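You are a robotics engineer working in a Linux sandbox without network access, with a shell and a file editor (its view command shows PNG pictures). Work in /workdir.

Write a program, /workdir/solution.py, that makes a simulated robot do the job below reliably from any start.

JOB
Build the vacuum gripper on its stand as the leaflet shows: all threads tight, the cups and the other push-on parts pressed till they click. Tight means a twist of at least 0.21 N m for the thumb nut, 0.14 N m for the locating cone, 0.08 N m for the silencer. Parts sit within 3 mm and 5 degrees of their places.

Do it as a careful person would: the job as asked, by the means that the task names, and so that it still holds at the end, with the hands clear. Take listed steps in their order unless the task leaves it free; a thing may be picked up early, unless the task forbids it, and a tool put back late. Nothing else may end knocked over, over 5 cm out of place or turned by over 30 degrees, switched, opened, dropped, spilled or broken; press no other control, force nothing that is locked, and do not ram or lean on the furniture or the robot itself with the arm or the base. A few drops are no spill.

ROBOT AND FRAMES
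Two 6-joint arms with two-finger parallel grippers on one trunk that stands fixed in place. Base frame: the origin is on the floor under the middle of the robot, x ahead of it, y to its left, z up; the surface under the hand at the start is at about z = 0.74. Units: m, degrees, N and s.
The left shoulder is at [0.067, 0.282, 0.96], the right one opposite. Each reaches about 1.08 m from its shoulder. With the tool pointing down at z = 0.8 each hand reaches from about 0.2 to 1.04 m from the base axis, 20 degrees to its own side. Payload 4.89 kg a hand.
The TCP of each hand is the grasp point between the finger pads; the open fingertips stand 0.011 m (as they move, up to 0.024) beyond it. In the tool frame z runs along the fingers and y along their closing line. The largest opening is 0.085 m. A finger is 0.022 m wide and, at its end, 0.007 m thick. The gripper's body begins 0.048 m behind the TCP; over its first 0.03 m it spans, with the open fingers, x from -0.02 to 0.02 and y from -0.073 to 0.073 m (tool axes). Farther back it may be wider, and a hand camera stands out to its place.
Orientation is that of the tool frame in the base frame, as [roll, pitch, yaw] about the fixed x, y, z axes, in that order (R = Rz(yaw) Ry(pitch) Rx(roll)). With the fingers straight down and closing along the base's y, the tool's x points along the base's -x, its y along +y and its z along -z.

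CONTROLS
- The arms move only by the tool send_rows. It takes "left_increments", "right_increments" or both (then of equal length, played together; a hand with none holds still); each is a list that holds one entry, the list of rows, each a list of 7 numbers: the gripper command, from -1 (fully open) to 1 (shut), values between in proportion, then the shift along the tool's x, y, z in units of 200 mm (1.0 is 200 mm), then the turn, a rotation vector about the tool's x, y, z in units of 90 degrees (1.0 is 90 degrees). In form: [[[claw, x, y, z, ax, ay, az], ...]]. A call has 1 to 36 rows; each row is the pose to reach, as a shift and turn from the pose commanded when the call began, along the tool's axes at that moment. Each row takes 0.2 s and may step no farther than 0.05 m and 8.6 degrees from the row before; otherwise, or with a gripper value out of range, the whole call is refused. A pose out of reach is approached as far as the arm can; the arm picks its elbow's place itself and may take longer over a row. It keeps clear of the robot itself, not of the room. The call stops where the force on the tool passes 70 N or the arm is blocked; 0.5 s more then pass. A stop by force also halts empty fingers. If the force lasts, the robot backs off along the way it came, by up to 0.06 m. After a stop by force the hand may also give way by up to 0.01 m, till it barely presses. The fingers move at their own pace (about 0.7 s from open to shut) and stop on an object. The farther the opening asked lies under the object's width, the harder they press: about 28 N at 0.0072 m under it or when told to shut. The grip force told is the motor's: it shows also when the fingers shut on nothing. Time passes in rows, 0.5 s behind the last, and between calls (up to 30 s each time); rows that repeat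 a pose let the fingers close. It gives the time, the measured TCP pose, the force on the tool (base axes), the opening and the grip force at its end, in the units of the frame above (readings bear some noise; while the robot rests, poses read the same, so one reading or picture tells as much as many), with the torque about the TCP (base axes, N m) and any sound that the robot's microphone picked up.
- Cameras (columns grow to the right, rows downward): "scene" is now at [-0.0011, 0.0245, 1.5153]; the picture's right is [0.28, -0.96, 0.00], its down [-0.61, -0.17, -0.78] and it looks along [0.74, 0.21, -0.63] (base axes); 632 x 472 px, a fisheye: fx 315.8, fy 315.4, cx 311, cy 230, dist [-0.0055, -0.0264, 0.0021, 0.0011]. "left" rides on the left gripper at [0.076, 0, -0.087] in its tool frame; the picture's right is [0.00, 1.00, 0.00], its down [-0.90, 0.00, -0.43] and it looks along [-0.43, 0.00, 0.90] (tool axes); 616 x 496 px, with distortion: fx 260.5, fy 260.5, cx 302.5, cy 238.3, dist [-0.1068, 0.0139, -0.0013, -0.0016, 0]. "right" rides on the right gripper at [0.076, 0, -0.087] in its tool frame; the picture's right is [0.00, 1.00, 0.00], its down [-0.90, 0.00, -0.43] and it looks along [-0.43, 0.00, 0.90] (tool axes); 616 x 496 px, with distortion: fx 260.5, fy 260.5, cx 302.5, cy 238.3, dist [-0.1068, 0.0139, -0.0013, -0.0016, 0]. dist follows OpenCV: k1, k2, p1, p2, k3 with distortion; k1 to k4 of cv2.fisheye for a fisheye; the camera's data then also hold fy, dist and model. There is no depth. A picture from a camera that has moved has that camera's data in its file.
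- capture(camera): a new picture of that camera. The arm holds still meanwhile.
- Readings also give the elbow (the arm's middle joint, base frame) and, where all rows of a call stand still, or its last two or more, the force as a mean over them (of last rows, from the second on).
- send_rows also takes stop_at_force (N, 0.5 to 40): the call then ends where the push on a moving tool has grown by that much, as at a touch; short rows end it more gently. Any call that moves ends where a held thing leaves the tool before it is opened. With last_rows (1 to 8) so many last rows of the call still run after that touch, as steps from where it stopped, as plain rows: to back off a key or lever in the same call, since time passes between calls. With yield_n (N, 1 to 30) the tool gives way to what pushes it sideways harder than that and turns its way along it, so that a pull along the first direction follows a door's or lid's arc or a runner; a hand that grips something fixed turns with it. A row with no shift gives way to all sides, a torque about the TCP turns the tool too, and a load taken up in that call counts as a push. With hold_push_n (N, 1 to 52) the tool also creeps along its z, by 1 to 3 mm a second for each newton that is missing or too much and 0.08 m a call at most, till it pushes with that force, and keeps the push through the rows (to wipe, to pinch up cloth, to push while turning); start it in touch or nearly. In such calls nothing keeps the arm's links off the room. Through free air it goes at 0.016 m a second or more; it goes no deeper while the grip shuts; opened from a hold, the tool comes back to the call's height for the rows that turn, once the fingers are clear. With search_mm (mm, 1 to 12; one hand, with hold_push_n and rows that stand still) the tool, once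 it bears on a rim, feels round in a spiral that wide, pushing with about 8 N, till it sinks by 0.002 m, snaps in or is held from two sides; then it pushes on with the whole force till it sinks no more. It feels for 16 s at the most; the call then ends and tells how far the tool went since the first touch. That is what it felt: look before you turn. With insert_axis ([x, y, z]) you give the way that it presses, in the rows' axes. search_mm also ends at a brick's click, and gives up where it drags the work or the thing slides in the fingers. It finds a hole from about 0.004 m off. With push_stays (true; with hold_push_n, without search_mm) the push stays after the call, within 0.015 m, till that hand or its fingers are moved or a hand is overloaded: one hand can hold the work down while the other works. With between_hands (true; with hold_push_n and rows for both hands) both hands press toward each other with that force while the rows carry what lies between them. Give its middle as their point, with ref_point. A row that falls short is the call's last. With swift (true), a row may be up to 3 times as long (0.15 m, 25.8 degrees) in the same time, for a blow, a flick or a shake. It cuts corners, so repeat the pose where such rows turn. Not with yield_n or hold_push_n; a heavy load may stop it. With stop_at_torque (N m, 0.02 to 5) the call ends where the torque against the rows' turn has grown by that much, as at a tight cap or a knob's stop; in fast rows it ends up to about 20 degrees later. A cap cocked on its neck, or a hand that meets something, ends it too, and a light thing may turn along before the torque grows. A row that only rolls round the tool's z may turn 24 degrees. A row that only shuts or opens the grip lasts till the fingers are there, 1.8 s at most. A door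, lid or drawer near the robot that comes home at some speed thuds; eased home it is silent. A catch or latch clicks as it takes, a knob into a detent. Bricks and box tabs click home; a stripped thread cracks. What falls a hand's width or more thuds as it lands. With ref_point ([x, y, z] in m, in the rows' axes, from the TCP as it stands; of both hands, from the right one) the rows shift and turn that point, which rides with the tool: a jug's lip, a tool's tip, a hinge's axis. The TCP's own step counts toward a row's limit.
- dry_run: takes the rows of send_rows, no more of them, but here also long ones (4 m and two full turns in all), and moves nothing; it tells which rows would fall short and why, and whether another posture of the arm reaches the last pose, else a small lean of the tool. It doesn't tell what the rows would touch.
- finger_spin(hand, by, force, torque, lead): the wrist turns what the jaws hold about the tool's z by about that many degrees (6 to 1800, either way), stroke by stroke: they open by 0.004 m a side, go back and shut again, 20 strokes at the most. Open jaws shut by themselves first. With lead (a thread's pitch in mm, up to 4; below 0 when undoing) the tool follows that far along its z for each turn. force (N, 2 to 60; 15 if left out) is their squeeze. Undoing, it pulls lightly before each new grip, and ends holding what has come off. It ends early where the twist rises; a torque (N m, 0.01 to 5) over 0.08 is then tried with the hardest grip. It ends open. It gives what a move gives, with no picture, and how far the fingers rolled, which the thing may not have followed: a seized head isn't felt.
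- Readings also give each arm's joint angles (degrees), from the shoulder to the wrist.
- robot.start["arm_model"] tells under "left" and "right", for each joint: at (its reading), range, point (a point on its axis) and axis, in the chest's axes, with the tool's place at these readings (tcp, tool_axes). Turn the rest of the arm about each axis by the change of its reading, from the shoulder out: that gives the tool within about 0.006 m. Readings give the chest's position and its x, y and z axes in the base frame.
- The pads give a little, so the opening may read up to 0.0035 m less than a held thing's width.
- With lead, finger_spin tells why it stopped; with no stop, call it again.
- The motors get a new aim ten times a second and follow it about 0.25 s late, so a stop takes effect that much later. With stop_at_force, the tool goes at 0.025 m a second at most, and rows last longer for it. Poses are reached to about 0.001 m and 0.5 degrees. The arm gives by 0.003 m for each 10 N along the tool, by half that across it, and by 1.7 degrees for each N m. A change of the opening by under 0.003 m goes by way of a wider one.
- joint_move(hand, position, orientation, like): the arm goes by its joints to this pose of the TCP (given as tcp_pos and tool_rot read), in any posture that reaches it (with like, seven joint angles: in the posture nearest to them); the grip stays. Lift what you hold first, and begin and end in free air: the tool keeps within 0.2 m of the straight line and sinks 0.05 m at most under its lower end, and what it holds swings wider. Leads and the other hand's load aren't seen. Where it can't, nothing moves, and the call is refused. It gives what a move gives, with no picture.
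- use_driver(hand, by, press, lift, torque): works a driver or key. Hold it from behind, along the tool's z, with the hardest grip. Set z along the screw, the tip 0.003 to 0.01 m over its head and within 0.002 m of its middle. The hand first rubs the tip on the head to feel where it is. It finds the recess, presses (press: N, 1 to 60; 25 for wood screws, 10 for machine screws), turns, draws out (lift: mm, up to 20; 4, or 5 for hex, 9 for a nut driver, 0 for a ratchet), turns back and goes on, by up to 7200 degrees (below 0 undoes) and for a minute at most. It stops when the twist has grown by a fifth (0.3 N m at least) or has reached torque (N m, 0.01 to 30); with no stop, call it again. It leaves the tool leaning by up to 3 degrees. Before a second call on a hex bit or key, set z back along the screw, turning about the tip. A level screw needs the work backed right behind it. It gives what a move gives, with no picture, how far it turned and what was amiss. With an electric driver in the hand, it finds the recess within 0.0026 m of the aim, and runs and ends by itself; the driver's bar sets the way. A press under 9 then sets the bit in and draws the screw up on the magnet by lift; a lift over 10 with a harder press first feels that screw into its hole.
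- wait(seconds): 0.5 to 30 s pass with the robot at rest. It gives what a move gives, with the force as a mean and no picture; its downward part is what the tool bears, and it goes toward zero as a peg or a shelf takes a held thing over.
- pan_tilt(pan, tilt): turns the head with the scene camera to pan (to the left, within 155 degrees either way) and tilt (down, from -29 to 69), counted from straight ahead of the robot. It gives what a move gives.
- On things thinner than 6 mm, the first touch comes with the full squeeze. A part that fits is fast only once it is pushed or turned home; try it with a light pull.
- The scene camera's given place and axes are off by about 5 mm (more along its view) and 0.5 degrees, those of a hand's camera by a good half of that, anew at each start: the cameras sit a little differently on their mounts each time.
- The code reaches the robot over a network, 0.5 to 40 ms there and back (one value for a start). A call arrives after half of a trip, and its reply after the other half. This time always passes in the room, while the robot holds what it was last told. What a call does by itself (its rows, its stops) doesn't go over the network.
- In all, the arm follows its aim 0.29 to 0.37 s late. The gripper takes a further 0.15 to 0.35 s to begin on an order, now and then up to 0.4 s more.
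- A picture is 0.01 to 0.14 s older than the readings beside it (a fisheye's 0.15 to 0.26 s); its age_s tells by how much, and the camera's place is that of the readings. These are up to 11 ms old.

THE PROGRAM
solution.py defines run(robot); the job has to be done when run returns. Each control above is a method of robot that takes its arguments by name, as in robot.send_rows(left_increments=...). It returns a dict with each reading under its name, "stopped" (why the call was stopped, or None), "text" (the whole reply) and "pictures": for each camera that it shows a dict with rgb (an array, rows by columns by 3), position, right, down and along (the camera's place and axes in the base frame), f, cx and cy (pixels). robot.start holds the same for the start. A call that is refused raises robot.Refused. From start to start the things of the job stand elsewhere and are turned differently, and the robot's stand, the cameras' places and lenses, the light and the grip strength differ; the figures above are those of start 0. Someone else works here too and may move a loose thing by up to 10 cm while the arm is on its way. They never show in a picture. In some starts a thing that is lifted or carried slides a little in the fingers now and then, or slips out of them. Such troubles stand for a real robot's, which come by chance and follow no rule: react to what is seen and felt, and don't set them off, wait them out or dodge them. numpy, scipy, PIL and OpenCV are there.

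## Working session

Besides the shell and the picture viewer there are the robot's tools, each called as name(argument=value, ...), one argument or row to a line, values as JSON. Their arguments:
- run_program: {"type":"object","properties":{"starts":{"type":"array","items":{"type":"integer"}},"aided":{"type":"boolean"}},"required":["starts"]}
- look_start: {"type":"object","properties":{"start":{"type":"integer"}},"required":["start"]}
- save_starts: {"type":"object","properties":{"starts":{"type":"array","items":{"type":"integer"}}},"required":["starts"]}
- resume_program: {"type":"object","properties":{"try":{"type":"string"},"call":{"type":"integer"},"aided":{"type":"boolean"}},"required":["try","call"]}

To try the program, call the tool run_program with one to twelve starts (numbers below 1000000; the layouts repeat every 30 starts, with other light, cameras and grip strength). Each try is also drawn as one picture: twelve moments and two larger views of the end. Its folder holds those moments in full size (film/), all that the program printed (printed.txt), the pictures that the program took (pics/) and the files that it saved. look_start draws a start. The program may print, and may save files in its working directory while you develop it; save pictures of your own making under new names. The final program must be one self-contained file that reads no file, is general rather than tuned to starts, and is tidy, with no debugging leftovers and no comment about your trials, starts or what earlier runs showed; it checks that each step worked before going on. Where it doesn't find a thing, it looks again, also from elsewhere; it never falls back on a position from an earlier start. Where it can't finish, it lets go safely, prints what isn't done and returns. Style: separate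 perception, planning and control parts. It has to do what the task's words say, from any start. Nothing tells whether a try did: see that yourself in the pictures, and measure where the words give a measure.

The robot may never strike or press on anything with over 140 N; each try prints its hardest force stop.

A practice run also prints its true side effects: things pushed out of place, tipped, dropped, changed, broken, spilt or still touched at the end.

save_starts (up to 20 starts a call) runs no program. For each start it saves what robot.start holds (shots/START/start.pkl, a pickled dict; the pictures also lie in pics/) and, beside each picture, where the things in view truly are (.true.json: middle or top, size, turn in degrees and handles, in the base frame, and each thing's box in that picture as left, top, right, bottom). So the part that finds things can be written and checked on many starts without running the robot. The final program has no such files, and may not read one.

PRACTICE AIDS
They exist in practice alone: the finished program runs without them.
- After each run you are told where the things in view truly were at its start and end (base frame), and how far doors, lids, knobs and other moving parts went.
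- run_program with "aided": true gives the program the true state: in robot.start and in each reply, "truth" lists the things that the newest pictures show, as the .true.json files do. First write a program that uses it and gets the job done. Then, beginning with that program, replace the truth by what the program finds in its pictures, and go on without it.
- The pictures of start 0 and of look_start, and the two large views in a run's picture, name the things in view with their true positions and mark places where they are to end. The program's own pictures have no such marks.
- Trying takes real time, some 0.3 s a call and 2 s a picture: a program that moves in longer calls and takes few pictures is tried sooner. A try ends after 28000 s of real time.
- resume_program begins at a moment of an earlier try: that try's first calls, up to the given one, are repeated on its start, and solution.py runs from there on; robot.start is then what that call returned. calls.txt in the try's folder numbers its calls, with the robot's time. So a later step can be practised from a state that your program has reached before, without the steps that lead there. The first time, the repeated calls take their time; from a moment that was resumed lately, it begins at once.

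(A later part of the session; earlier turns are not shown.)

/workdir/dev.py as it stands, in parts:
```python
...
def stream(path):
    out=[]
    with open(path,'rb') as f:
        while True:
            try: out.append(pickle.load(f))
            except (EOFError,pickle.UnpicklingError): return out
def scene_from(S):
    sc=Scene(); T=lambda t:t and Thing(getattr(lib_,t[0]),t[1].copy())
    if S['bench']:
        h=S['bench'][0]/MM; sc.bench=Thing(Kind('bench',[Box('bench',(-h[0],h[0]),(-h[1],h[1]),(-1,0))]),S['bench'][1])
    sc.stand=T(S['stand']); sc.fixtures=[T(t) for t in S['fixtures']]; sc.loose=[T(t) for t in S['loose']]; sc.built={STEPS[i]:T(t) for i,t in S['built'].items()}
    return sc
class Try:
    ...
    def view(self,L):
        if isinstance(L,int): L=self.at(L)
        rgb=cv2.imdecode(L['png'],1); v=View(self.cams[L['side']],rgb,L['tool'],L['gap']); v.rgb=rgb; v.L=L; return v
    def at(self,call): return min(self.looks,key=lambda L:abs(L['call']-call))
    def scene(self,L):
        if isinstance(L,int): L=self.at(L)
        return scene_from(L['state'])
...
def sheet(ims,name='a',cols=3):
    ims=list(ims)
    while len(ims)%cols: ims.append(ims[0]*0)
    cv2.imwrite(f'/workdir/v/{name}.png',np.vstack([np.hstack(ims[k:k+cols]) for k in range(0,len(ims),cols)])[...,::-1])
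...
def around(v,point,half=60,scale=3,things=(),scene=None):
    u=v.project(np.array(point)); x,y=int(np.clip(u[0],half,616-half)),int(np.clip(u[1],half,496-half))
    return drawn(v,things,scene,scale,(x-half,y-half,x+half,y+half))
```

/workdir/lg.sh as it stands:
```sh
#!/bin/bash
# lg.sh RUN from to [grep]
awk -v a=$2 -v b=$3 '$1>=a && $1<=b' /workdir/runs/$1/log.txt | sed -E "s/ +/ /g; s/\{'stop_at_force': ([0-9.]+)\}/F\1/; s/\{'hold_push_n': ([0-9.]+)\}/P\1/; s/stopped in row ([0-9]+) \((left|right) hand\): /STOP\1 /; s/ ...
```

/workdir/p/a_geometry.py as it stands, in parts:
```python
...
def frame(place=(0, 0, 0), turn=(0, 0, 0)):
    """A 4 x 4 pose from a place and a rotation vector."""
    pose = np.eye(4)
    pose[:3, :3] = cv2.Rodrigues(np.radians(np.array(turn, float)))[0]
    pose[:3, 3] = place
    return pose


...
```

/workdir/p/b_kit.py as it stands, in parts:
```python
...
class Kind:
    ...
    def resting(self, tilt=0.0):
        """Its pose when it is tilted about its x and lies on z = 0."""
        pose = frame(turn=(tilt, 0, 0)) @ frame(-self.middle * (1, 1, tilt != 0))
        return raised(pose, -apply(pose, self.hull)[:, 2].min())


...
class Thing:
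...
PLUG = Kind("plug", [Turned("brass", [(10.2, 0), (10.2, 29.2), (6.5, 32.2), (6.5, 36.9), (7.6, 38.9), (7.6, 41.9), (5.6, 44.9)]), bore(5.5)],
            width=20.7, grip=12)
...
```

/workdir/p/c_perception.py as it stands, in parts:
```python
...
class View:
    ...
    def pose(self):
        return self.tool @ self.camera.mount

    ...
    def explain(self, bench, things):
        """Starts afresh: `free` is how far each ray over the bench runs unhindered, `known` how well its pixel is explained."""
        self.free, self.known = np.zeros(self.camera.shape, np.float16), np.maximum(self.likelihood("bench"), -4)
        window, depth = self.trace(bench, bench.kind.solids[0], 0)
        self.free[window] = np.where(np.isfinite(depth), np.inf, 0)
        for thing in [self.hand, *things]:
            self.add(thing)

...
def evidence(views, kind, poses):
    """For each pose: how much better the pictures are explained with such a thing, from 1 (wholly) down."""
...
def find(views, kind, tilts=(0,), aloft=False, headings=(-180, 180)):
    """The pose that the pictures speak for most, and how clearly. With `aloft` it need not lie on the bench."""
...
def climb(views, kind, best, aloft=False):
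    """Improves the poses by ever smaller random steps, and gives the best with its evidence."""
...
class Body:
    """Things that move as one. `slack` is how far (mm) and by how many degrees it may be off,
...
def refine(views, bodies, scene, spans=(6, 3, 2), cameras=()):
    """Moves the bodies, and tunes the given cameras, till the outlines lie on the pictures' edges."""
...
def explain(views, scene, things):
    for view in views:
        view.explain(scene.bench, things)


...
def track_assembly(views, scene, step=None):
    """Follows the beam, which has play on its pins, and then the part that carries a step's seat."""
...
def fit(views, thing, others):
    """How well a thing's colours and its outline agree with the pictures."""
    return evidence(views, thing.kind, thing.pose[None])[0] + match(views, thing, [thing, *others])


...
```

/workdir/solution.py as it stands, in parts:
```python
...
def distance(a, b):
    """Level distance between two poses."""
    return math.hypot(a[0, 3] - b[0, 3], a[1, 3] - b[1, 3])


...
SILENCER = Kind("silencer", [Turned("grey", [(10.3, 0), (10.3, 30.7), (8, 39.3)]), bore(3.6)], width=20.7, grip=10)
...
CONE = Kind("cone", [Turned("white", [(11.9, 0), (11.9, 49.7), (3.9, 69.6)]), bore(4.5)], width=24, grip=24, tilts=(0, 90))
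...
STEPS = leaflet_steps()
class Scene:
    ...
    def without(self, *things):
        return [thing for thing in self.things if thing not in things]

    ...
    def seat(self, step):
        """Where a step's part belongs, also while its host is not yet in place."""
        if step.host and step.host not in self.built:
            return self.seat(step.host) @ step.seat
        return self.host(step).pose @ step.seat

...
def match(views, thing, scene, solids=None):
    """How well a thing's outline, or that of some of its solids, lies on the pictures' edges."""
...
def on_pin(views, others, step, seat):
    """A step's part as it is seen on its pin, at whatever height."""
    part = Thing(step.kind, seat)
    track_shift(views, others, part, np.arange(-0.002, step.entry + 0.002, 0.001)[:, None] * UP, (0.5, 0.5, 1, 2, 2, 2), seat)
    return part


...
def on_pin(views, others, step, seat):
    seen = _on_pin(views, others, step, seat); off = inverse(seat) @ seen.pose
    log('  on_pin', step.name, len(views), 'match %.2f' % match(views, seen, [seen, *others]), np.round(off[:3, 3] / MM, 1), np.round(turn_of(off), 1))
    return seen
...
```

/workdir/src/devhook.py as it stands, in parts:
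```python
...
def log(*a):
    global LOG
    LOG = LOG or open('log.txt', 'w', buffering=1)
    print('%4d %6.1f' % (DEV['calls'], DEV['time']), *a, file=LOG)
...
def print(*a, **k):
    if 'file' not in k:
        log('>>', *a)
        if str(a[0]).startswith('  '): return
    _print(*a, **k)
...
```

```bash
cd /workdir; grep -n '>>' runs/027_start74/log.txt | cut -c1-100; n=$(grep -m1 'pop off' runs/027_start74/log.txt | awk '{print $1}'); W=170 ./lg.sh 027_start74 $((n-14)) $((n+10))
```

```text
448: 469  864.9 >> Taking stock again, because a part was heard to pop off.
455: 474  874.6 >> Taking stock again, because the spot for the silencer is taken.
507: 565 1023.6 >> Taking stock again, because the spot for the silencer is taken.
513: 569 1027.5 >> Taking stock again, because the spot for the silencer is taken.
567: 662 1179.2 >> the spot for the silencer is taken
568: 662 1179.2 >> Stopping, because DEV cap.
575: 666 1182.8 >> While clearing the hands, the spot for the silencer is taken.
581: 670 1190.9 >> Not done: ejector, silencer, filter, plug, sensor, right cone, left cone, spring 
 455 849.9 . l 1 d[ 0.4 -0.2 10.9] f [0.4 -0.1 -0.6] m 0.01 g 20.7 N 18.2
 456 851.4 . l 10 F3.0 d[0.4 0. 8.5] f [-0.6 0.5 0.0] m -0.01 g 20.7 N 18.3 STOP5 F
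 457 852.8 . l 4 P4 d[-0. 0.1 8. ] f [-2.4 1.9 4.0] m 0.02 g 20.7 N 18.7
 458 853.6 . l 1 d[ 0.2 -0.7 9.1] f [-0.9 0.7 0.7] m 0.02 g 20.7 N 18.7
 459 854.4 . l 1 d[ 2.5 -0.7 10.2] f [0.8 -0.4 -0.4] m -0.02 g 20.7 N 18.7
 460 855.3 . l 1 d[ 1.3 0.2 11.4] f [-0.5 -1.1 -0.3] m -0.02 g 20.7 N 18.3
 461 856.5 . l 10 F3.0 d[ 1.4 -0. 9.1] f [0.1 -0.6 0.8] m 0.0 g 20.7 N 17.8 STOP4 F
 462 858.0 . l 4 P4 d[1.5 0. 9.1] f [0.3 0.9 3.5] m 0.01 g 20.7 N 18.4
 463 858.8 . l 1 d[ 1.4 -0. 9.1] f [-0.2 -0.2 1.1] m 0.0 g 20.7 N 18.4
 464 859.6 . l 1 d[-1.3 0.7 9.5] f [0.8 0.3 0.3] m 0.02 g 20.7 N 18.8
 465 860.5 . l 1 d[-0.2 -0.6 11.1] f [-0.3 0.6 -0.1] m -0.04 g 20.7 N 17.9
 466 861.3 . l 1 d[-1.7 0.5 11.8] f [0.6 0.3 -0.1] m 0.05 g 20.7 N 18.1
 467 862.1 . l 1 d[-1.7 0.4 11.9] f [0.0 0.0 0.5] m 0.02 g 20.7 N 18.4
 468 863.0 . l 1 d[-1.2 -0.9 11.7] f [-0.2 0.5 1.3] m -0.01 g 20.7 N 18.4
 469 864.9 . l 10 F3.0 d[-1.4 0.5 4. ] f [0.7 -0.6 -0.3] m -0.03 g 20.7 N 18.5 heard: pop STOP7 F
 469 864.9 >> Taking stock again because a part was heard to pop off.
 469 864.9 let_go
 469 864.9 lower
 470 869.9 . l 20 d[-126.6 -0.7 -56. ] f [-0.3 0.2 -2.6] m 0.02 g 20.7 N 19.4
 471 872.5 . l 10 d[-196.9 -83.6 -68.7] f [2.7 2.4 6.7] m -0.02 g 20.7 N 19.3
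 473 873.5 load moved [ 0. -0. 2.1] [ 0. -0.1 0. ] | host 
 474 874.6 . l 4 F4 d[-198.2 -83.9 -66.6] f [-1.1 0.7 1.2] m 0.0 g 20.7 N 19.2 STOP2 F
 474 874.6 >> Taking stock again because the spot for the silencer is taken.
 474 874.6 let_go
 475 876.3 . l 1 [657.5 -59.1 805.4] f [-0.4 0.3 1.3] m -0.02 g 30.0 N 0.0
 476 878.4 . l 7 [658.1 -59.5 939.4] f [0.2 -0.5 -0.2] m 0.04 g 30.0 N 0.1
 476 878.4 survey
 477 882.5 . l 17 [758.1 547.8 970.9] f [0.9 -0.1 0.0] m 0.01 g 85.3 N 0.0
```

```bash
cd /workdir; for r in 69 71; do grep '>>' runs/027_start$r/log.txt | cut -c1-100; for n in $(grep 'pop off' runs/027_start$r/log.txt | awk '{print $1}'); do W=150 ./lg.sh 027_start$r $((n-5)) $n;  done; done
```

```text
 491  893.6 >> Taking stock again, because a part was heard to pop off.
 593 1058.8 >> Taking stock again, because a part was heard to pop off.
 700 1238.9 >> Taking stock again, because a part was heard to pop off.
1073 1792.9 >> Taking stock again, because the left cone did not get tight.
1369 2242.2 >> The gripper is built.
 486 878.8 . r 1 [855.6 -26.2 872.5] f [-0.7 -0.2 -0.2] m 0.03 g 30.0 N 0.1
 487 883.4 . r 20 [855.9 -25.8 873.2] f [0.0 -0.5 0.5] m 0.0 g 30.0 N 0.1
 488 887.4 . r 17 [854.5 -25.2 872.2] f [0.2 1.1 -0.5] m -0.03 g 30.0 N 0.1
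 489 889.8 . r 7 {'yield_n': 1} [854.6 -24.7 872.3] f [-0.4 1.4 0.5] m -0.02 g 21.0 N 19.1
 490 891.6 . r 6 {'yield_n': 1} [855.1 -24.2 871.9] f [2.0 3.4 -0.6] m 0.01 g 21.0 N 18.4
 491 893.6 . r 6 {'yield_n': 1} [855.2 -24.4 871.6] f [2.2 0.2 -0.5] m -0.02 g 21.0 N 18.3 heard: pop
 491 893.6 >> Taking stock again because a part was heard to pop off.
 491 893.6 let_go
 588 1048.8 . r 1 [853.7 -24.5 911.1] f [0.3 -0.3 0.1] m 0.01 g 29.8 N 0.1
 589 1051.0 . r 8 F4 [854.6 -25.1 873.7] f [0.3 0.3 0.4] m -0.01 g 29.8 N 0.0
 589 1051.0 close moved [-0. 0. 0.] 
 590 1053.4 . r 7 {'yield_n': 1} [854.6 -24.9 873.7] f [0.1 0.2 0.3] m -0.02 g 20.8 N 18.8
 590 1053.4 screw
 591 1055.2 . r 6 {'yield_n': 1 'hold_push_n': 3} d[0.6 0.8 3.7] f [1.1 0.3 2.6] m 0.02 g 20.8 N 19.1
 592 1057.0 . r 6 {'yield_n': 1 'hold_push_n': 3} d[1.3 0.1 3.4] f [-0.4 0.8 4.6] m 0.01 g 20.8 N 19.7
 593 1058.8 . r 6 {'yield_n': 1 'hold_push_n': 3} d[ 1.1 -0.1 2.9] f [-0.7 -2.7 5.7] m 0.07 g 20.8 N 19.5 heard: pop
 593 1058.8 >> Taking stock again because a part was heard to pop off.
 593 1058.8 let_go
 695 1224.0 . r 4 {'yield_n': 1 'hold_push_n': 3} d[0.6 0.8 1.8] f [3.7 0.5 2.5] m 0.04 g 20.7 N 16.5
 696 1226.0 . r 1 [855.8 -23.5 875.9] f [-0.4 -0.4 0.2] m 0.02 g 29.5 N 0.1
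 697 1230.7 . r 20 [855.5 -24.5 875.1] f [-0.3 0.0 0.6] m 0.03 g 29.5 N 0.0
 698 1234.7 . r 17 [853.8 -26.6 875.6] f [0.5 0.5 -0.4] m -0.01 g 29.5 N 0.1
 699 1237.1 . r 7 {'yield_n': 1} [853.8 -25. 876. ] f [-0.6 -0.9 -0.3] m 0.01 g 20.8 N 16.1
 700 1238.9 . r 6 {'yield_n': 1} [854.1 -24.2 875.6] f [1.4 2.5 0.4] m 0.03 g 20.8 N 16.0 heard: pop
 700 1238.9 >> Taking stock again because a part was heard to pop off.
 700 1238.9 let_go
  76  157.2 >> Taking stock again, because the ejector has left the fingers.
 244  445.4 >> Taking stock again, because the cross arm has left the fingers.
 331  590.4 >> Taking stock again, because the cross arm has left the fingers.
 589 1035.1 >> Taking stock again, because the thumb nut has left the fingers.
 856 1451.4 >> Taking stock again, because the left thumb nut did not get tight.
1092 1845.1 >> Taking stock again, because a part was heard to pop off.
1257 2137.2 >> Taking stock again, because the spot for the plug is taken.
1262 2146.1 >> Taking stock again, because the spot for the plug is taken.
1748 2965.1 >> The gripper is built.
1087 1838.4 . l 1 d[-0.5 -0.7 11.7] f [0.0 -0.2 0.4] m -0.02 g 20.9 N 10.9
1088 1839.3 . l 1 d[ 0.9 -0.5 12.9] f [-0.1 0.4 0.0] m -0.03 g 20.9 N 11.1
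1089 1840.2 . l 1 d[-0.4 0.6 11.6] f [-0.5 -0.1 0.5] m -0.02 g 20.9 N 11.0
1090 1841.1 . l 1 d[-0.5 -0.1 11.8] f [1.0 0.4 0.4] m 0.01 g 20.9 N 11.1
1091 1843.1 . l 10 F3.0 d[-0.6 0.4 4.2] f [-0.1 0.0 0.0] m -0.03 g 20.9 N 11.2 STOP8 F
1091 1843.1 screw
1092 1845.1 . l 6 {'yield_n': 1 'hold_push_n': 3} d[0.5 0.6 3.7] f [2.4 0.2 3.4] m 0.04 g 20.9 N 11.0 heard: pop
1092 1845.1 >> Taking stock again because a part was heard to pop off.
1092 1845.1 let_go
```

```bash
cd /workdir; cat > tw.py <<'EOF'
import re,sys,glob
for f in sorted(glob.glob(f'runs/{sys.argv[1]}*/log.txt')):
    name=None; cur=''; print(f)
    for l in open(f):
        if 'STEP' in l or 'inspect' in l or '>>' in l:
            if cur and (len(sys.argv)<3 or re.search(sys.argv[2],name+l)): print(' ',name,cur,'!!'*('>>' in l))
            cur=''
            if 'STEP' in l: name=l.split('STEP')[1].split('cpu')[0].strip()
        elif 'tighten' in l: cur+=' T'
        elif "'yield_n'" in l:
            m=re.search(r'\. (\w) (\d+) .* m (\S+) g \S+ N (\S+)',l)
            if m[2]=='7': cur=cur if 'T' in cur else ''; cur+=f' |{m[1]}{float(m[4]):.0f}N'
            elif cur: cur+=f' {float(m[3])*100:.0f}'+("'" if m[2]!='1' else '')
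EOF
python tw.py 027 | cut -c1-330
```

```text
runs/027_start68/log.txt
  right thumb nut  |l11N 3' 13' 11 10 7 T 9 12 7 11 9 14 9 8 |l14N 12 21 15 13 12 9 6 11 13 21 13 15 12 8 10 20 27 29 27 
  left thumb nut  |l11N 0' 3' 10' 9 6 7 T 5 5 14 16 17 9 9 7 |l16N 9 7 14 19 17 13 13 6 5 12 17 19 14 7 16 15 20 28 27 28 
  silencer  |l7N 0' -1' 4' 7' 5 10 10 T 10 12 11 12 8 9 8 9 |l13N 13 13 11 21 
  filter  |r7N 
  right cone  |r8N 0' 1' 13' 12 12 12 T 13 13 10 8 13 11 12 15 |r13N 20 16 20 17 16 23 
  left cone  |l8N 1' 2' 5' 19' 8 15 14 T 11 8 12 11 18 15 14 15 |l13N 25 
runs/027_start69/log.txt
  right thumb nut  |r16N 3' 21' 18 16 15 T 11 8 3 12 14 16 19 16 |r29N 33 
  left thumb nut  |l19N 3' 15' 26 18 20 T 15 13 10 8 19 25 21 19 |l26N 28 32 
  silencer  |r19N 1' -2' !!
  ejector  |r17N 
  silencer  |r19N 2' 1' 7' !!
  ejector  |r20N 
  silencer  |r16N 3' !!
  ejector  |r19N 
  silencer  |r16N 15' 13 20 24 T 23 
  filter  |r16N 
  right cone  |r14N 3' 3' 13' 17 20 20 T 23 
  left cone  |l15N 1' 6' 7 5 6 T 1 2 1 4 1 1 3 0 |l21N 1 3 1 4 1 1 -1 5 1 0 2 3 2 0 4 -1 1 2 -3 7 6 2 3 1 2 4 6 3 0 0 2 1 4 -1 -2 -1 3 4 3 3 0 2 !!
  left cone  |l15N -1' 3' 23' 26 22 21 T 17 19 15 16 23 
runs/027_start70/log.txt
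  right thumb nut  |r16N 2' 7' 12 11 4 T 5 12 16 16 16 12 10 7 |r18N 13 15 11 9 20 23 22 22 17 19 11 9 13 22 24 25 21 15 25 34 
  left thumb nut  |l12N 4' 15' 12 14 20 T 15 10 10 10 6 15 18 12 |l19N 15 16 21 21 15 15 7 5 12 20 27 21 20 14 12 16 29 34 
  silencer  |r12N 5' 1' 18' 18 14 15 T 12 14 16 
  filter  |r9N 
  right cone  |r10N 4' 1' 10' 7 13 16 T 21 16 16 14 14 12 18 18 |r15N 27 
  left cone  |l9N 0' 3' 17' 18 15 15 T 15 12 13 16 20 17 16 14 |l18N 27 
runs/027_start71/log.txt
  right thumb nut  |r12N 2' 8' 4 10 12 T 16 10 12 9 7 4 9 14 |r18N 5 12 13 24 14 15 13 10 9 15 23 23 18 16 21 12 15 23 29 27 26 
  left thumb nut  |l9N -1' 0' 6' 10 3 8 T 2 4 6 4 4 5 3 5 |l18N 4 1 3 2 2 4 0 7 2 2 4 7 8 1 1 0 5 4 3 7 5 3 2 3 5 4 0 5 0 6 7 5 1 8 6 5 5 0 2 2 2 2 !!
  left thumb nut  |l12N 8' 8 6 7 T 8 16 10 12 10 10 4 12 |l19N 23 24 19 13 12 11 14 17 24 24 -5 19 15 11 19 26 36 
  silencer  |l11N 4' !!
  ejector  |l12N 
  silencer  |l11N 3' 10' 10 11 17 T 16 
  filter  |r9N 
  right cone  |r10N 4' 4' 9' 14 9 14 T 8 13 16 14 14 12 15 11 |r15N 20 20 22 
  left cone  |l9N 2' 4' 17' 12 18 17 T 10 11 7 12 15 17 16 11 |l15N 20 12 18 23 
runs/027_start72/log.txt
  right thumb nut  |r16N 3' 14' 10 10 7 T 10 5 8 14 16 16 14 7 |r19N 17 21 14 12 7 6 14 16 20 19 15 6 1 11 28 33 
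  left thumb nut  |l17N 0' 19' 8 14 13 T 13 9 3 1 17 15 14 11 |l20N 23 15 17 9 14 7 17 21 24 17 19 15 13 2 28 29 
  silencer  |l13N 5' -2' 6' 16' 17 14 12 T 13 9 21 
  filter  |r12N 
  right cone  |r14N 5' 4' 17' 20 15 15 T 12 12 15 20 20 18 18 
  left cone  |l12N 3' 3' 17' 13 14 14 T 11 15 18 22 16 17 14 10 |l19N 22 17 29 
runs/027_start73/log.txt
  right thumb nut  |r9N 4' 11' 7 5 9 T 3 7 5 10 8 5 6 4 |r14N 17 13 8 8 8 2 15 15 16 15 12 4 6 5 18 26 23 22 18 13 12 14 19 25 24 20 16 14 10 12 22 21 20 16 14 9 14 23 27 22 18 17 !!
  right thumb nut  |l9N 1' 15' 11 6 11 T 9 11 5 10 10 9 9 9 |l13N 12 13 8 14 10 19 17 16 14 11 4 15 20 21 20 16 16 14 18 27 28 21 19 11 8 20 29 33 
  left thumb nut  |l8N 3' 3' 8' 4 7 5 T 8 14 14 11 8 5 4 14 |l14N 23 16 15 11 7 6 5 12 18 12 12 10 11 3 22 25 25 18 15 13 10 11 15 22 23 19 15 12 15 22 25 21 20 15 14 4 7 17 25 14 19 16 !!
  left thumb nut  |l8N 9' 9 7 8 T 9 1 6 10 13 13 8 7 |l13N 8 13 21 14 15 12 12 7 9 15 18 14 12 14 15 23 28 30 
  silencer  |l9N -1' 0' 13' 11 11 9 T 6 6 6 3 4 9 12 10 |l14N 4 17 
  filter  |r7N 
runs/027_start74/log.txt
  right thumb nut  |r23N 3' 8' 9 19 19 T 30 24 18 16 13 5 10 15 |r32N 16 12 17 30 20 25 21 15 14 17 23 29 27 25 34 
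  left thumb nut  |l19N 1' 10' 10 11 21 T 18 16 12 15 5 16 21 23 |l24N 17 27 29 29 
  silencer  |l19N !!
runs/027_start75/log.txt
  right thumb nut  |r8N 2' 3' 12' 8 12 10 T 4 10 4 2 5 14 17 12 |r15N 13 10 11 6 11 16 17 11 10 10 2 12 16 20 20 18 13 9 10 15 27 34 
  left thumb nut  |l10N 13' 10 13 12 T 11 5 7 3 11 16 10 10 |l13N 5 6 15 19 15 15 8 7 7 6 12 16 15 12 15 10 14 21 26 31 
  silencer  |l7N -6' 3' 8' 8 -2 4 8' 5 6 7 T 6 7 7 2 6 5 9 10 |l12N 8 9 11 9 12 17 
  filter  |l8N 
  right cone  |r8N 6' 2 0 6 0' 11' 6 6 12 T 10 12 9 7 6 4 12 10 |r12N 18 21 17 17 15 11 11 19 22 
  left cone  |l8N 1' 8' 5 3 3 2' 7' 11 12 7 T 12 11 6 7 10 13 10 11 |l12N 17 19 20 17 16 12 16 19 18 21 23 
```

```bash
cd /workdir; W=190 ./lg.sh 027_start71 1240 1264 '^[0-9 .]+ (take|STEP|load|close|>>|lower|mate)|F4'; W=200 ./lg.sh 027_start71 1264 1400 'take|surveyed|identified|suspect'; echo; n=$(grep -m1 'plug has left' runs/027_start73/log.txt | awk '{print $1}');  W=170 ./lg.sh 027_start73 $((n-12)) $n 'take|l 2|r 2|load|left|mate'; W=200 ./lg.sh 027_start73 $n 2000 'take|surveyed|identified|suspect'; for r in 68 69 70 71 72 73 74 75; do grep -m3 -A1 '  close' runs/027_start$r/log.txt | grep -o ' N [0-9.]*' | tr '\n' ' '; echo; done; cat runs/027*/log.txt | grep snap | sed -E "s/.*\. . [0-9]+ +(\{[^}]*\})?.*/\1/" | sort | uniq -c
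```

```text
1246 2115.9 STEP plug cpu 167
1246 2115.9 take plug [ 796. -303. 740.] tilt 0 ('right' 0 0 0) cost 5.1 to (array([720. 40. 740.]) 0)
1251 2126.2 . r 9 F4 [ 795.1 -304.3 775.4] f [0.2 0.7 -0.1] m -0.03 g 30.0 N 0.1
1251 2126.2 close moved [-0.5 0. -0. ] 
1252 2127.7 lower
1256 2135.8 load moved [-0.1 0. 2.1] [0. 0.2 0. ] | host 
1257 2137.2 . r 4 F4 d[-186.5 -28.2 -27.4] f [-0.7 -0.5 1.0] m 0.01 g 14.7 N 31.0 STOP3 F
1257 2137.2 >> Taking stock again because the spot for the plug is taken.
1257 2137.2 lower
1261 2144.9 load moved [-0. -0. 0.1] [ 0. 0.1 -0. ] | host 
1262 2146.1 . r 4 F4 d[-108.7 -370.2 -27.4] f [0.9 -0.4 0.0] m 0.04 g 14.7 N 31.3 STOP3 F
1262 2146.1 >> Taking stock again because the spot for the plug is taken.
1330 2249.3 suspect plug [ 788. -302. 762.] tilt 0 cpu 178
1345 2281.8 identified plug (array([ 787. -302. 762.]) 'tilt 0' np.True_ 'fit 1.19' '') cpu 181
1345 2281.8 surveyed; lacking [] stand [854.9 50.3] -90.0 []
1345 2281.8 take plug [ 787. -302. 740.] tilt 0 ('right' 0 0 0) cost 5.2 to (array([720. 60. 740.]) 0)
1362 2311.6 take plug [720. 61. 740.] tilt 0 ('left' 0 0 5) cost 0.5 to plug
1387 2351.1 take sensor [ 753. -415. 740.] tilt 0 ('right' 0 0 0) cost 0.0 to sensor

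1038 1781.0 . r 20 [ 477.9 -494.5 1021. ] f [0.3 0.1 0.0] m 0.0 g 29.7 N 0.0
1048 1795.7 mate
1049 1800.7 . l 20 d[-1.3 87.4 54.7] f [-1.0 7.0 0.5] m -0.05 g 16.1 N 22.8
1050 1801.9 . l 5 d[-0.3 37.1 50.8] f [0.3 -0.3 -0.1] m -0.04 g 0.0 N 18.7 STOP4 the held thing left the tool
1050 1801.9 >> Taking stock again because the plug has left the fingers.
1116 1902.3 suspect plug [904. 197. 820.] tilt 24 cpu 137
1129 1931.4 identified plug (array([901. 196. 823.]) 'tilt 33' False 'fit 0.88' '') cpu 141
1129 1931.4 surveyed; lacking [] stand [855. 100.1] -90.0 [('plug' 33)]
1194 2037.0 suspect plug [901. 198. 822.] tilt 33 cpu 152
1207 2065.5 identified plug (array([904. 195. 821.]) 'tilt 34' False 'fit 0.75' '') cpu 155
1207 2065.5 surveyed; lacking [] stand [855. 100.1] -90.0 [('plug' 34)]
1272 2170.2 suspect plug [904. 196. 821.] tilt 28 cpu 165
1285 2198.6 identified plug (array([901. 196. 823.]) 'tilt 28' False 'fit 0.87' '') cpu 168
1285 2198.6 surveyed; lacking [] stand [855. 100.1] -90.0 [('plug' 28)]
 N 28.3  N 27.6  N 28.0 
 N 33.7  N 33.5  N 33.1 
 N 32.1  N 31.6  N 32.0 
 N 30.2  N 31.0  N 31.1 
 N 34.0  N 34.5  N 34.0 
 N 22.7  N 22.8  N 23.4 
 N 41.1  N 40.7  N 40.6 
 N 25.8  N 25.5  N 25.5 
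      6 {'hold_push_n': 14}
     12 {'hold_push_n': 5}
     13 {'hold_push_n': 9}
     22 {'stop_at_force': 3.0}
      2 {'yield_n': 1}
```

```bash
cd /workdir; cat > t7.py <<'EOF'
from dev import *
T=Try('027_start73'); Ls=[L for L in T.looks if 1116<L['call']<=1129]
S=stream(T.run+'/states.pkl')[-3]; sc=scene_from(S); p=[p for p in sc.loose if not p.standing][0]
sheet([around(T.view(L),p.middle,70,2,[p],sc.things) for L in Ls],'a',4)
EOF
python t7.py
```

```text
(no output)
```

View /workdir/v/a.png

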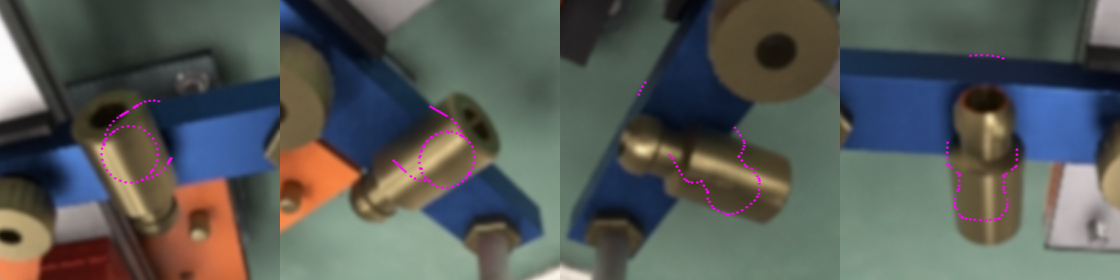

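```bash
cd /workdir; cat > t7.py <<'EOF'
from dev import *
T=Try('027_start73')
for a,b in ((1116,1129),(1194,1207),(1272,1285)):
    Ls=[L for L in T.looks if a<L['call']<=b]; V=[T.view(L) for L in Ls]
    sc=T.scene(Ls[-1]); sc.loose=[p for p in sc.loose if p.standing]; track_assembly(V,sc); explain(V,sc,sc.things)
    best=[]
    for yaw in range(0,360,30):
        p=frame((.901,.19,.825),(0,0,yaw))@PLUG.resting(90); p,e=climb(V,PLUG,p[None],False); t=Thing(PLUG,p)
        refine(V,[Body([t],(3,3,3,6,6,6))],[t,*sc.things],(7,5,3,2)); best.append((fit(V,t,sc.things),evidence(V,PLUG,t.pose[None])[0],e,t))
    f,e2,e,t=max(best,key=lambda b:b[0]); print('true-ish',f,e2,e,t.middle,t.tilt,[round(b[0],2) for b in best])
    p,e=find(V,PLUG,PLUG.tilts,True); u=Thing(PLUG,p); print('aloft',e,u.middle,u.tilt)
    for tilt in PLUG.tilts:
        p,e=find(V,PLUG,(tilt,),True); u=Thing(PLUG,p); print('  aloft',tilt,e,u.middle,u.tilt)
sheet([around(v,t.middle,70,2,[t],sc.things) for v in V],'a',4)
EOF
python t7.py
```

```text
true-ish 1.093278265864532 0.5600143912117166 0.596011212869385 [0.9  0.19 0.84] 88.13241889482694 [np.float64(1.09), np.float64(1.09), np.float64(1.09), np.float64(0.34), np.float64(0.72), np.float64(0.71), np.float64(0.72), np.float64(0.76), np.float64(0.74), np.float64(0.06), np.float64(1.09), np.float64(1.09)]
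aloft 0.7775592483137314 [0.9  0.19 0.82] 36.00364452427678
  aloft 0 0.7511856456955437 [0.9  0.19 0.82] 33.831305525777545
  aloft 90 0.6964224855462442 [0.9  0.2  0.82] 59.16170482746657
  aloft 180 0.5914115823050085 [0.9  0.2  0.82] 123.9271213878682
true-ish 1.0771287738642243 0.5645907139612536 0.589306392081741 [0.9  0.19 0.84] 88.01130931682957 [np.float64(1.07), np.float64(1.08), np.float64(1.07), np.float64(0.35), np.float64(0.75), np.float64(0.75), np.float64(0.78), np.float64(0.77), np.float64(0.78), np.float64(0.13), np.float64(1.07), np.float64(1.06)]
aloft 0.741394935299021 [0.9  0.19 0.82] 27.256577279766976
  aloft 0 0.707992917308992 [0.9  0.19 0.83] 12.186726012710425
  aloft 90 0.6164654962278431 [0.9  0.19 0.83] 89.26287161055937
  aloft 180 0.5991914502653973 [0.9  0.2  0.83] 118.34729568386237
true-ish 1.0414385468808809 0.5352232649925869 0.5937360982619256 [0.9  0.19 0.84] 87.63972482525966 [np.float64(1.04), np.float64(1.04), np.float64(1.04), np.float64(0.46), np.float64(0.72), np.float64(0.72), np.float64(0.78), np.float64(0.71), np.float64(0.72), np.float64(0.09), np.float64(1.04), np.float64(1.04)]
aloft 0.7438221117344073 [0.9  0.19 0.82] 27.00724086017515
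  aloft 0 0.7447084456399287 [0.9  0.19 0.82] 30.9099157410046
  aloft 90 0.710766547050176 [0.9  0.2  0.82] 62.69425053406803
  aloft 180 0.5742880561333371 [0.9  0.19 0.82] 123.72147788838363
```

```bash
cd /workdir; n=$(grep -m1 'did not stay' runs/027_start70/log.txt | awk '{print $1}');  W=170 ./lg.sh 027_start70 $((n-14)) $n; W=200 ./lg.sh 027_start70 $n $((n+130)) 'take|surveyed|identified|suspect'; cat runs/027*/log.txt | grep 'load moved' | sed -E 's/.*load moved +\[([^]]*)\].*/\1/' | awk '{print int($3-0.5)}' | sort -n | uniq -c | tr '\n' ';'; for r in 68 71 75 70; do grep -E 'left the f|identified' runs/027_start$r/log.txt | sed -E 's/ +/ /g; s/np.True_/T/; s/Taking stock again, because//' | cut -c1-120; done
```

```text
 635 1143.6 . r 1 [979.8 -60.5 844.4] f [0.8 0.7 0.6] m 0.03 g 33.7 N 0.0
 636 1146.5 . r 11 F4 [979.8 -59.7 790.2] f [0.7 0.8 0.2] m -0.03 g 33.7 N 0.0
 636 1146.5 close moved [0.4 0.1 0. ] 
 637 1147.8 . r 1 [979.8 -59.7 790.3] f [-0.1 0.5 0.9] m 0.01 g 24.0 N 31.6
 637 1147.8 lower
 638 1152.9 . r 20 d[ -18. -124.4 -49.7] f [0.2 0.1 -1.1] m -0.02 g 24.0 N 31.5
 639 1155.0 . r 7 d[-13.2 -87.7 -45.6] f [0.5 0.7 -0.5] m 0.0 g 24.0 N 32.0
 641 1156.1 load moved [ 0. 0.1 -0.8] [0. 0.1 0. ] | host 
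 642 1157.7 . r 4 F4 d[-12.5 -85.9 -63.2] f [0.2 -0.6 -0.5] m 0.0 g 24.0 N 31.9
 643 1160.2 . r 8 F3.0 d[-11.9 -86.8 -71.6] f [-0.9 -0.5 0.4] m -0.01 g 24.0 N 31.8 STOP8 F
 644 1161.5 . r 1 [ 845.3 -282.8 790.4] f [-0.3 -0.4 0.0] m 0.03 g 32.4 N 0.1
 645 1162.8 . r 3 [ 844.3 -283.7 842.8] f [-0.6 0.2 0.5] m -0.03 g 32.4 N 0.0
 647 1163.8 >> Taking stock again because the cone did not stay where it was put.
 647 1163.8 let_go
 714 1266.0 suspect cone [ 841. -281. 775.] tilt 0 cpu 94
 729 1299.5 identified cone (array([ 841. -281. 775.]) 'tilt 0' np.True_ 'fit 1.40' '') cpu 97
 729 1299.5 surveyed; lacking [] stand [854.9 -49.6] -90.0 []
 729 1299.5 take cone [ 841. -281. 740.] tilt 0 ('right' 0 0 0) cost 0.2 to right cone
      1 -8;      1 -3;      5 -2;     17 -1;    172 0;      5 1; 913 1539.6 >>  the spring has left the fingers.
 992 1663.5 identified spring (array([716., 271., 748.]), 'tilt 90', False, 'fit 0.71', '') cpu 108
1086 1819.7 identified spring (array([742., 282., 752.]), 'tilt 0', T, 'fit 1.10', '') cpu 123
 76 157.2 >>  the ejector has left the fingers.
 158 290.9 identified ejector (array([945., -69., 758.]), 'tilt 0', T, 'fit 1.25', '') cpu 56
 244 445.4 >>  the cross arm has left the fingers.
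 324 571.8 identified cross arm (array([880., 302., 766.]), 'tilt 0', T, 'fit 1.20', '') cpu 85
 331 590.4 >>  the cross arm has left the fingers.
 411 716.0 identified cross arm (array([880., 301., 766.]), 'tilt 0', T, 'fit 1.17', '') cpu 99
 589 1035.1 >>  the thumb nut has left the fingers.
 669 1165.9 identified thumb nut (array([726., 61., 753.]), 'tilt 90', False, 'fit 1.09', '') cpu 120
 764 1326.8 identified thumb nut (array([761., 241., 750.]), 'tilt 0', T, 'fit 1.13', '') cpu 133
 937 1579.4 identified thumb nut (array([856., 138., 840.]), 'tilt 2', np.False_, 'fit 0.84', '') cpu 145
1172 1972.3 identified silencer (array([855., 75., 863.]), 'tilt 1', np.False_, 'fit 0.39', '') cpu 163
1345 2281.8 identified plug (array([ 787., -302., 762.]), 'tilt 0', T, 'fit 1.19', '') cpu 181
 944 1603.8 >>  the cup has left the fingers.
1027 1738.8 identified cup (array([ 737., -183., 758.]), 'tilt 90', False, 'fit 1.23', '') cpu 110
1034 1755.5 >>  the cup has left the fingers.
1117 1893.1 identified cup (array([ 736., -179., 755.]), 'tilt 180', False, 'fit 0.68', '') cpu 126
1217 2063.6 identified cup (array([ 739., -183., 755.]), 'tilt 180', False, 'fit 1.39', '') cpu 146
1314 2230.2 identified cup (array([ 743., -180., 758.]), 'tilt 90', False, 'fit 1.32', '') cpu 165
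1412 2396.1 identified cup (array([ 741., -180., 755.]), 'tilt 0', T, 'fit 1.47', '') cpu 180
 281 523.8 >>  the thumb nut has left the fingers.
 361 653.7 identified thumb nut (array([744., 169., 750.]), 'tilt 0', T, 'fit 1.07', '') cpu 66
 729 1299.5 identified cone (array([ 841., -281., 775.]), 'tilt 0', T, 'fit 1.40', '') cpu 97
```

```bash
cd /workdir; cat runs/02[5-7]*/log.txt | grep -E 'identified silencer' | sed -E 's/.*tilt ([0-9]+).*fit ([0-9.]+).*/\2/' | sort -n | tr '\n' ' '; echo; cat runs/027*/log.txt | grep on_pin | sed -E 's/.*on_pin (right |left )?([a-z]+).* ([0-9]) match ([0-9.]+).*/\2 \3 \4/' | awk '{k=$1" "$2; n[k]++; s[k]+=$3; if(!(k in m)||$3<m[k])m[k]=$3} END{for(k in n)print k,n[k],s[k]/n[k],m[k]}' | sort; cat > t7.py <<'EOF'
from dev import *
T=Try('027_start70'); L=T.at(647); v=T.view(L); sc=T.scene(L); p=min(sc.loose,key=lambda p:distance(p.pose,frame((.841,-.281,0))))
explain([v],sc,sc.without(p)); print(p.middle,climb([v],CONE,p.pose[None])[1],match([v],p,sc.things))
ims=[around(v,p.middle,70,2,[p],sc.things)]
T=Try('027_start71'); Ls=[L for L in T.looks if 1158<L['call']<=1172]; V=[T.view(L) for L in Ls]; sc=T.scene(Ls[-1]); sc.loose=[p for p in sc.loose if p.kind is not SILENCER]
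explain(V,sc,sc.things); p=on_pin(V,sc.things,STEPS[6],sc.seat(STEPS[6])); print(len(V),evidence(V,SILENCER,p.pose[None]),match(V,p,[p,*sc.things]))
sheet(ims+[around(v,p.middle,70,2,[p],sc.things) for v in V[:3]],'a',4)
EOF
python t7.py; grep -A22 '^PAINTS' solution.py | cut -c1-200
```

```text
0.39 0.40 0.50 0.52 0.55 0.57 0.58 0.58 0.58 0.59 0.59 0.60 0.60 0.61 0.61 0.61 0.61 0.61 0.62 0.62 0.62 0.62 0.62 0.63 0.63 0.63 0.63 0.63 0.65 0.66 0.66 0.67 0.67 1.09 1.15 1.16 1.20 
beam 1 8 0.61 0.56
beam 4 1 0.07 0.07
cone 1 12 0.638333 0.52
cone 4 2 0.315 0.07
cross 1 16 0.651875 0.53
cross 4 2 0.245 0.24
cup 1 24 0.646667 0.51
cup 4 5 0 0.00
ejector 1 12 0.541667 0.49
filter 1 7 0.705714 0.63
plug 1 6 0.538333 0.48
plug 4 4 0.065 0.00
sensor 1 6 0.746667 0.70
silencer 1 7 0.61 0.56
silencer 4 6 0.485 0.19
spring 1 24 0.402083 0.22
spring 4 2 0.195 0.19
spring 5 1 0.48 0.48
thumb 1 16 0.556875 0.49
thumb 4 6 0.366667 0.16
[ 0.84 -0.28  0.77] 0.048922936507975814 0.8693710329159838
5 [-0.16] 0.5674798531259628
PAINTS = {
    "bench": [(0.0, 0.18, 0.03, 0.11, 0.04, 0.03, 0.27), (0.04, 0.01, 0.0, -0.49, 0.03, 0.02, 0.26),
              (0.95, 0.0, -0.0, -0.02, 0.03, 0.02, 0.15)],
    "dark": [(0.11, 0.12, 0.04, -1.45, 0.06, 0.04, 0.38), (0.89, 0.2, 0.11, -0.68, 0.03, 0.03, 0.24)],
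    "teal": [(0.36, 0.05, 0.11, -0.71, 0.03, 0.03, 0.4), (0.64, 0.07, 0.11, -0.24, 0.05, 0.02, 0.23)],
    "steel": [(0.38, 0.22, -0.04, -0.31, 0.18, 0.11, 0.26), (0.62, 0.2, 0.1, -0.19, 0.03, 0.03, 0.51)],
    "bar": [(0.12, 0.56, -0.11, -0.59, 0.17, 0.1, 0.37), (0.2, 0.06, 0.02, -0.63, 0.05, 0.03, 0.35),
            (0.68, 0.2, 0.1, 0.2, 0.03, 0.02, 0.23)],
    "coil": [(0.14, 0.13, 0.04, -0.66, 0.05, 0.03, 0.38), (0.86, 0.17, 0.08, -0.04, 0.03, 0.03, 0.27)],
    "grey": [(0.31, 0.11, 0.06, -0.73, 0.04, 0.03, 0.21), (0.69, 0.18, 0.11, -0.13, 0.03, 0.02, 0.26)],
    "white": [(0.3, 0.17, -0.01, -0.11, 0.03, 0.03, 0.2), (0.7, 0.2, 0.03, 0.35, 0.03, 0.03, 0.18)],
    "paper": [(0.17, 0.24, 0.05, -0.02, 0.14, 0.1, 0.29), (0.83, 0.19, 0.09, 0.55, 0.03, 0.03, 0.15)],
    "brass": [(0.41, 0.1, -0.29, -0.75, 0.06, 0.07, 0.17), (0.46, 0.27, -0.21, -0.28, 0.04, 0.04, 0.24),
              (0.13, 0.2, -0.06, -0.19, 0.06, 0.08, 0.52)],
    "yellow": [(0.27, 0.15, -0.58, -0.52, 0.03, 0.08, 0.18), (0.73, 0.2, -0.6, -0.09, 0.03, 0.08, 0.21)],
    "green": [(0.74, -0.57, -0.34, -0.5, 0.06, 0.03, 0.33), (0.26, -0.39, -0.25, -0.22, 0.08, 0.04, 0.39)],
    "red": [(0.28, 1.09, -0.19, -1.17, 0.11, 0.05, 0.21), (0.42, 1.28, -0.09, -0.67, 0.06, 0.03, 0.23),
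            (0.29, 0.75, -0.03, -0.53, 0.32, 0.05, 0.4)],
    "blue": [(0.29, -0.45, 0.52, -1.03, 0.06, 0.04, 0.18), (0.63, -0.26, 0.59, -0.44, 0.04, 0.04, 0.25),
             (0.08, -0.21, 0.43, -0.5, 0.08, 0.08, 0.48)],
    "orange": [(0.63, 0.8, -0.45, -0.21, 0.04, 0.06, 0.19), (0.37, 0.71, -0.3, -0.02, 0.06, 0.08, 0.16)],
}
```

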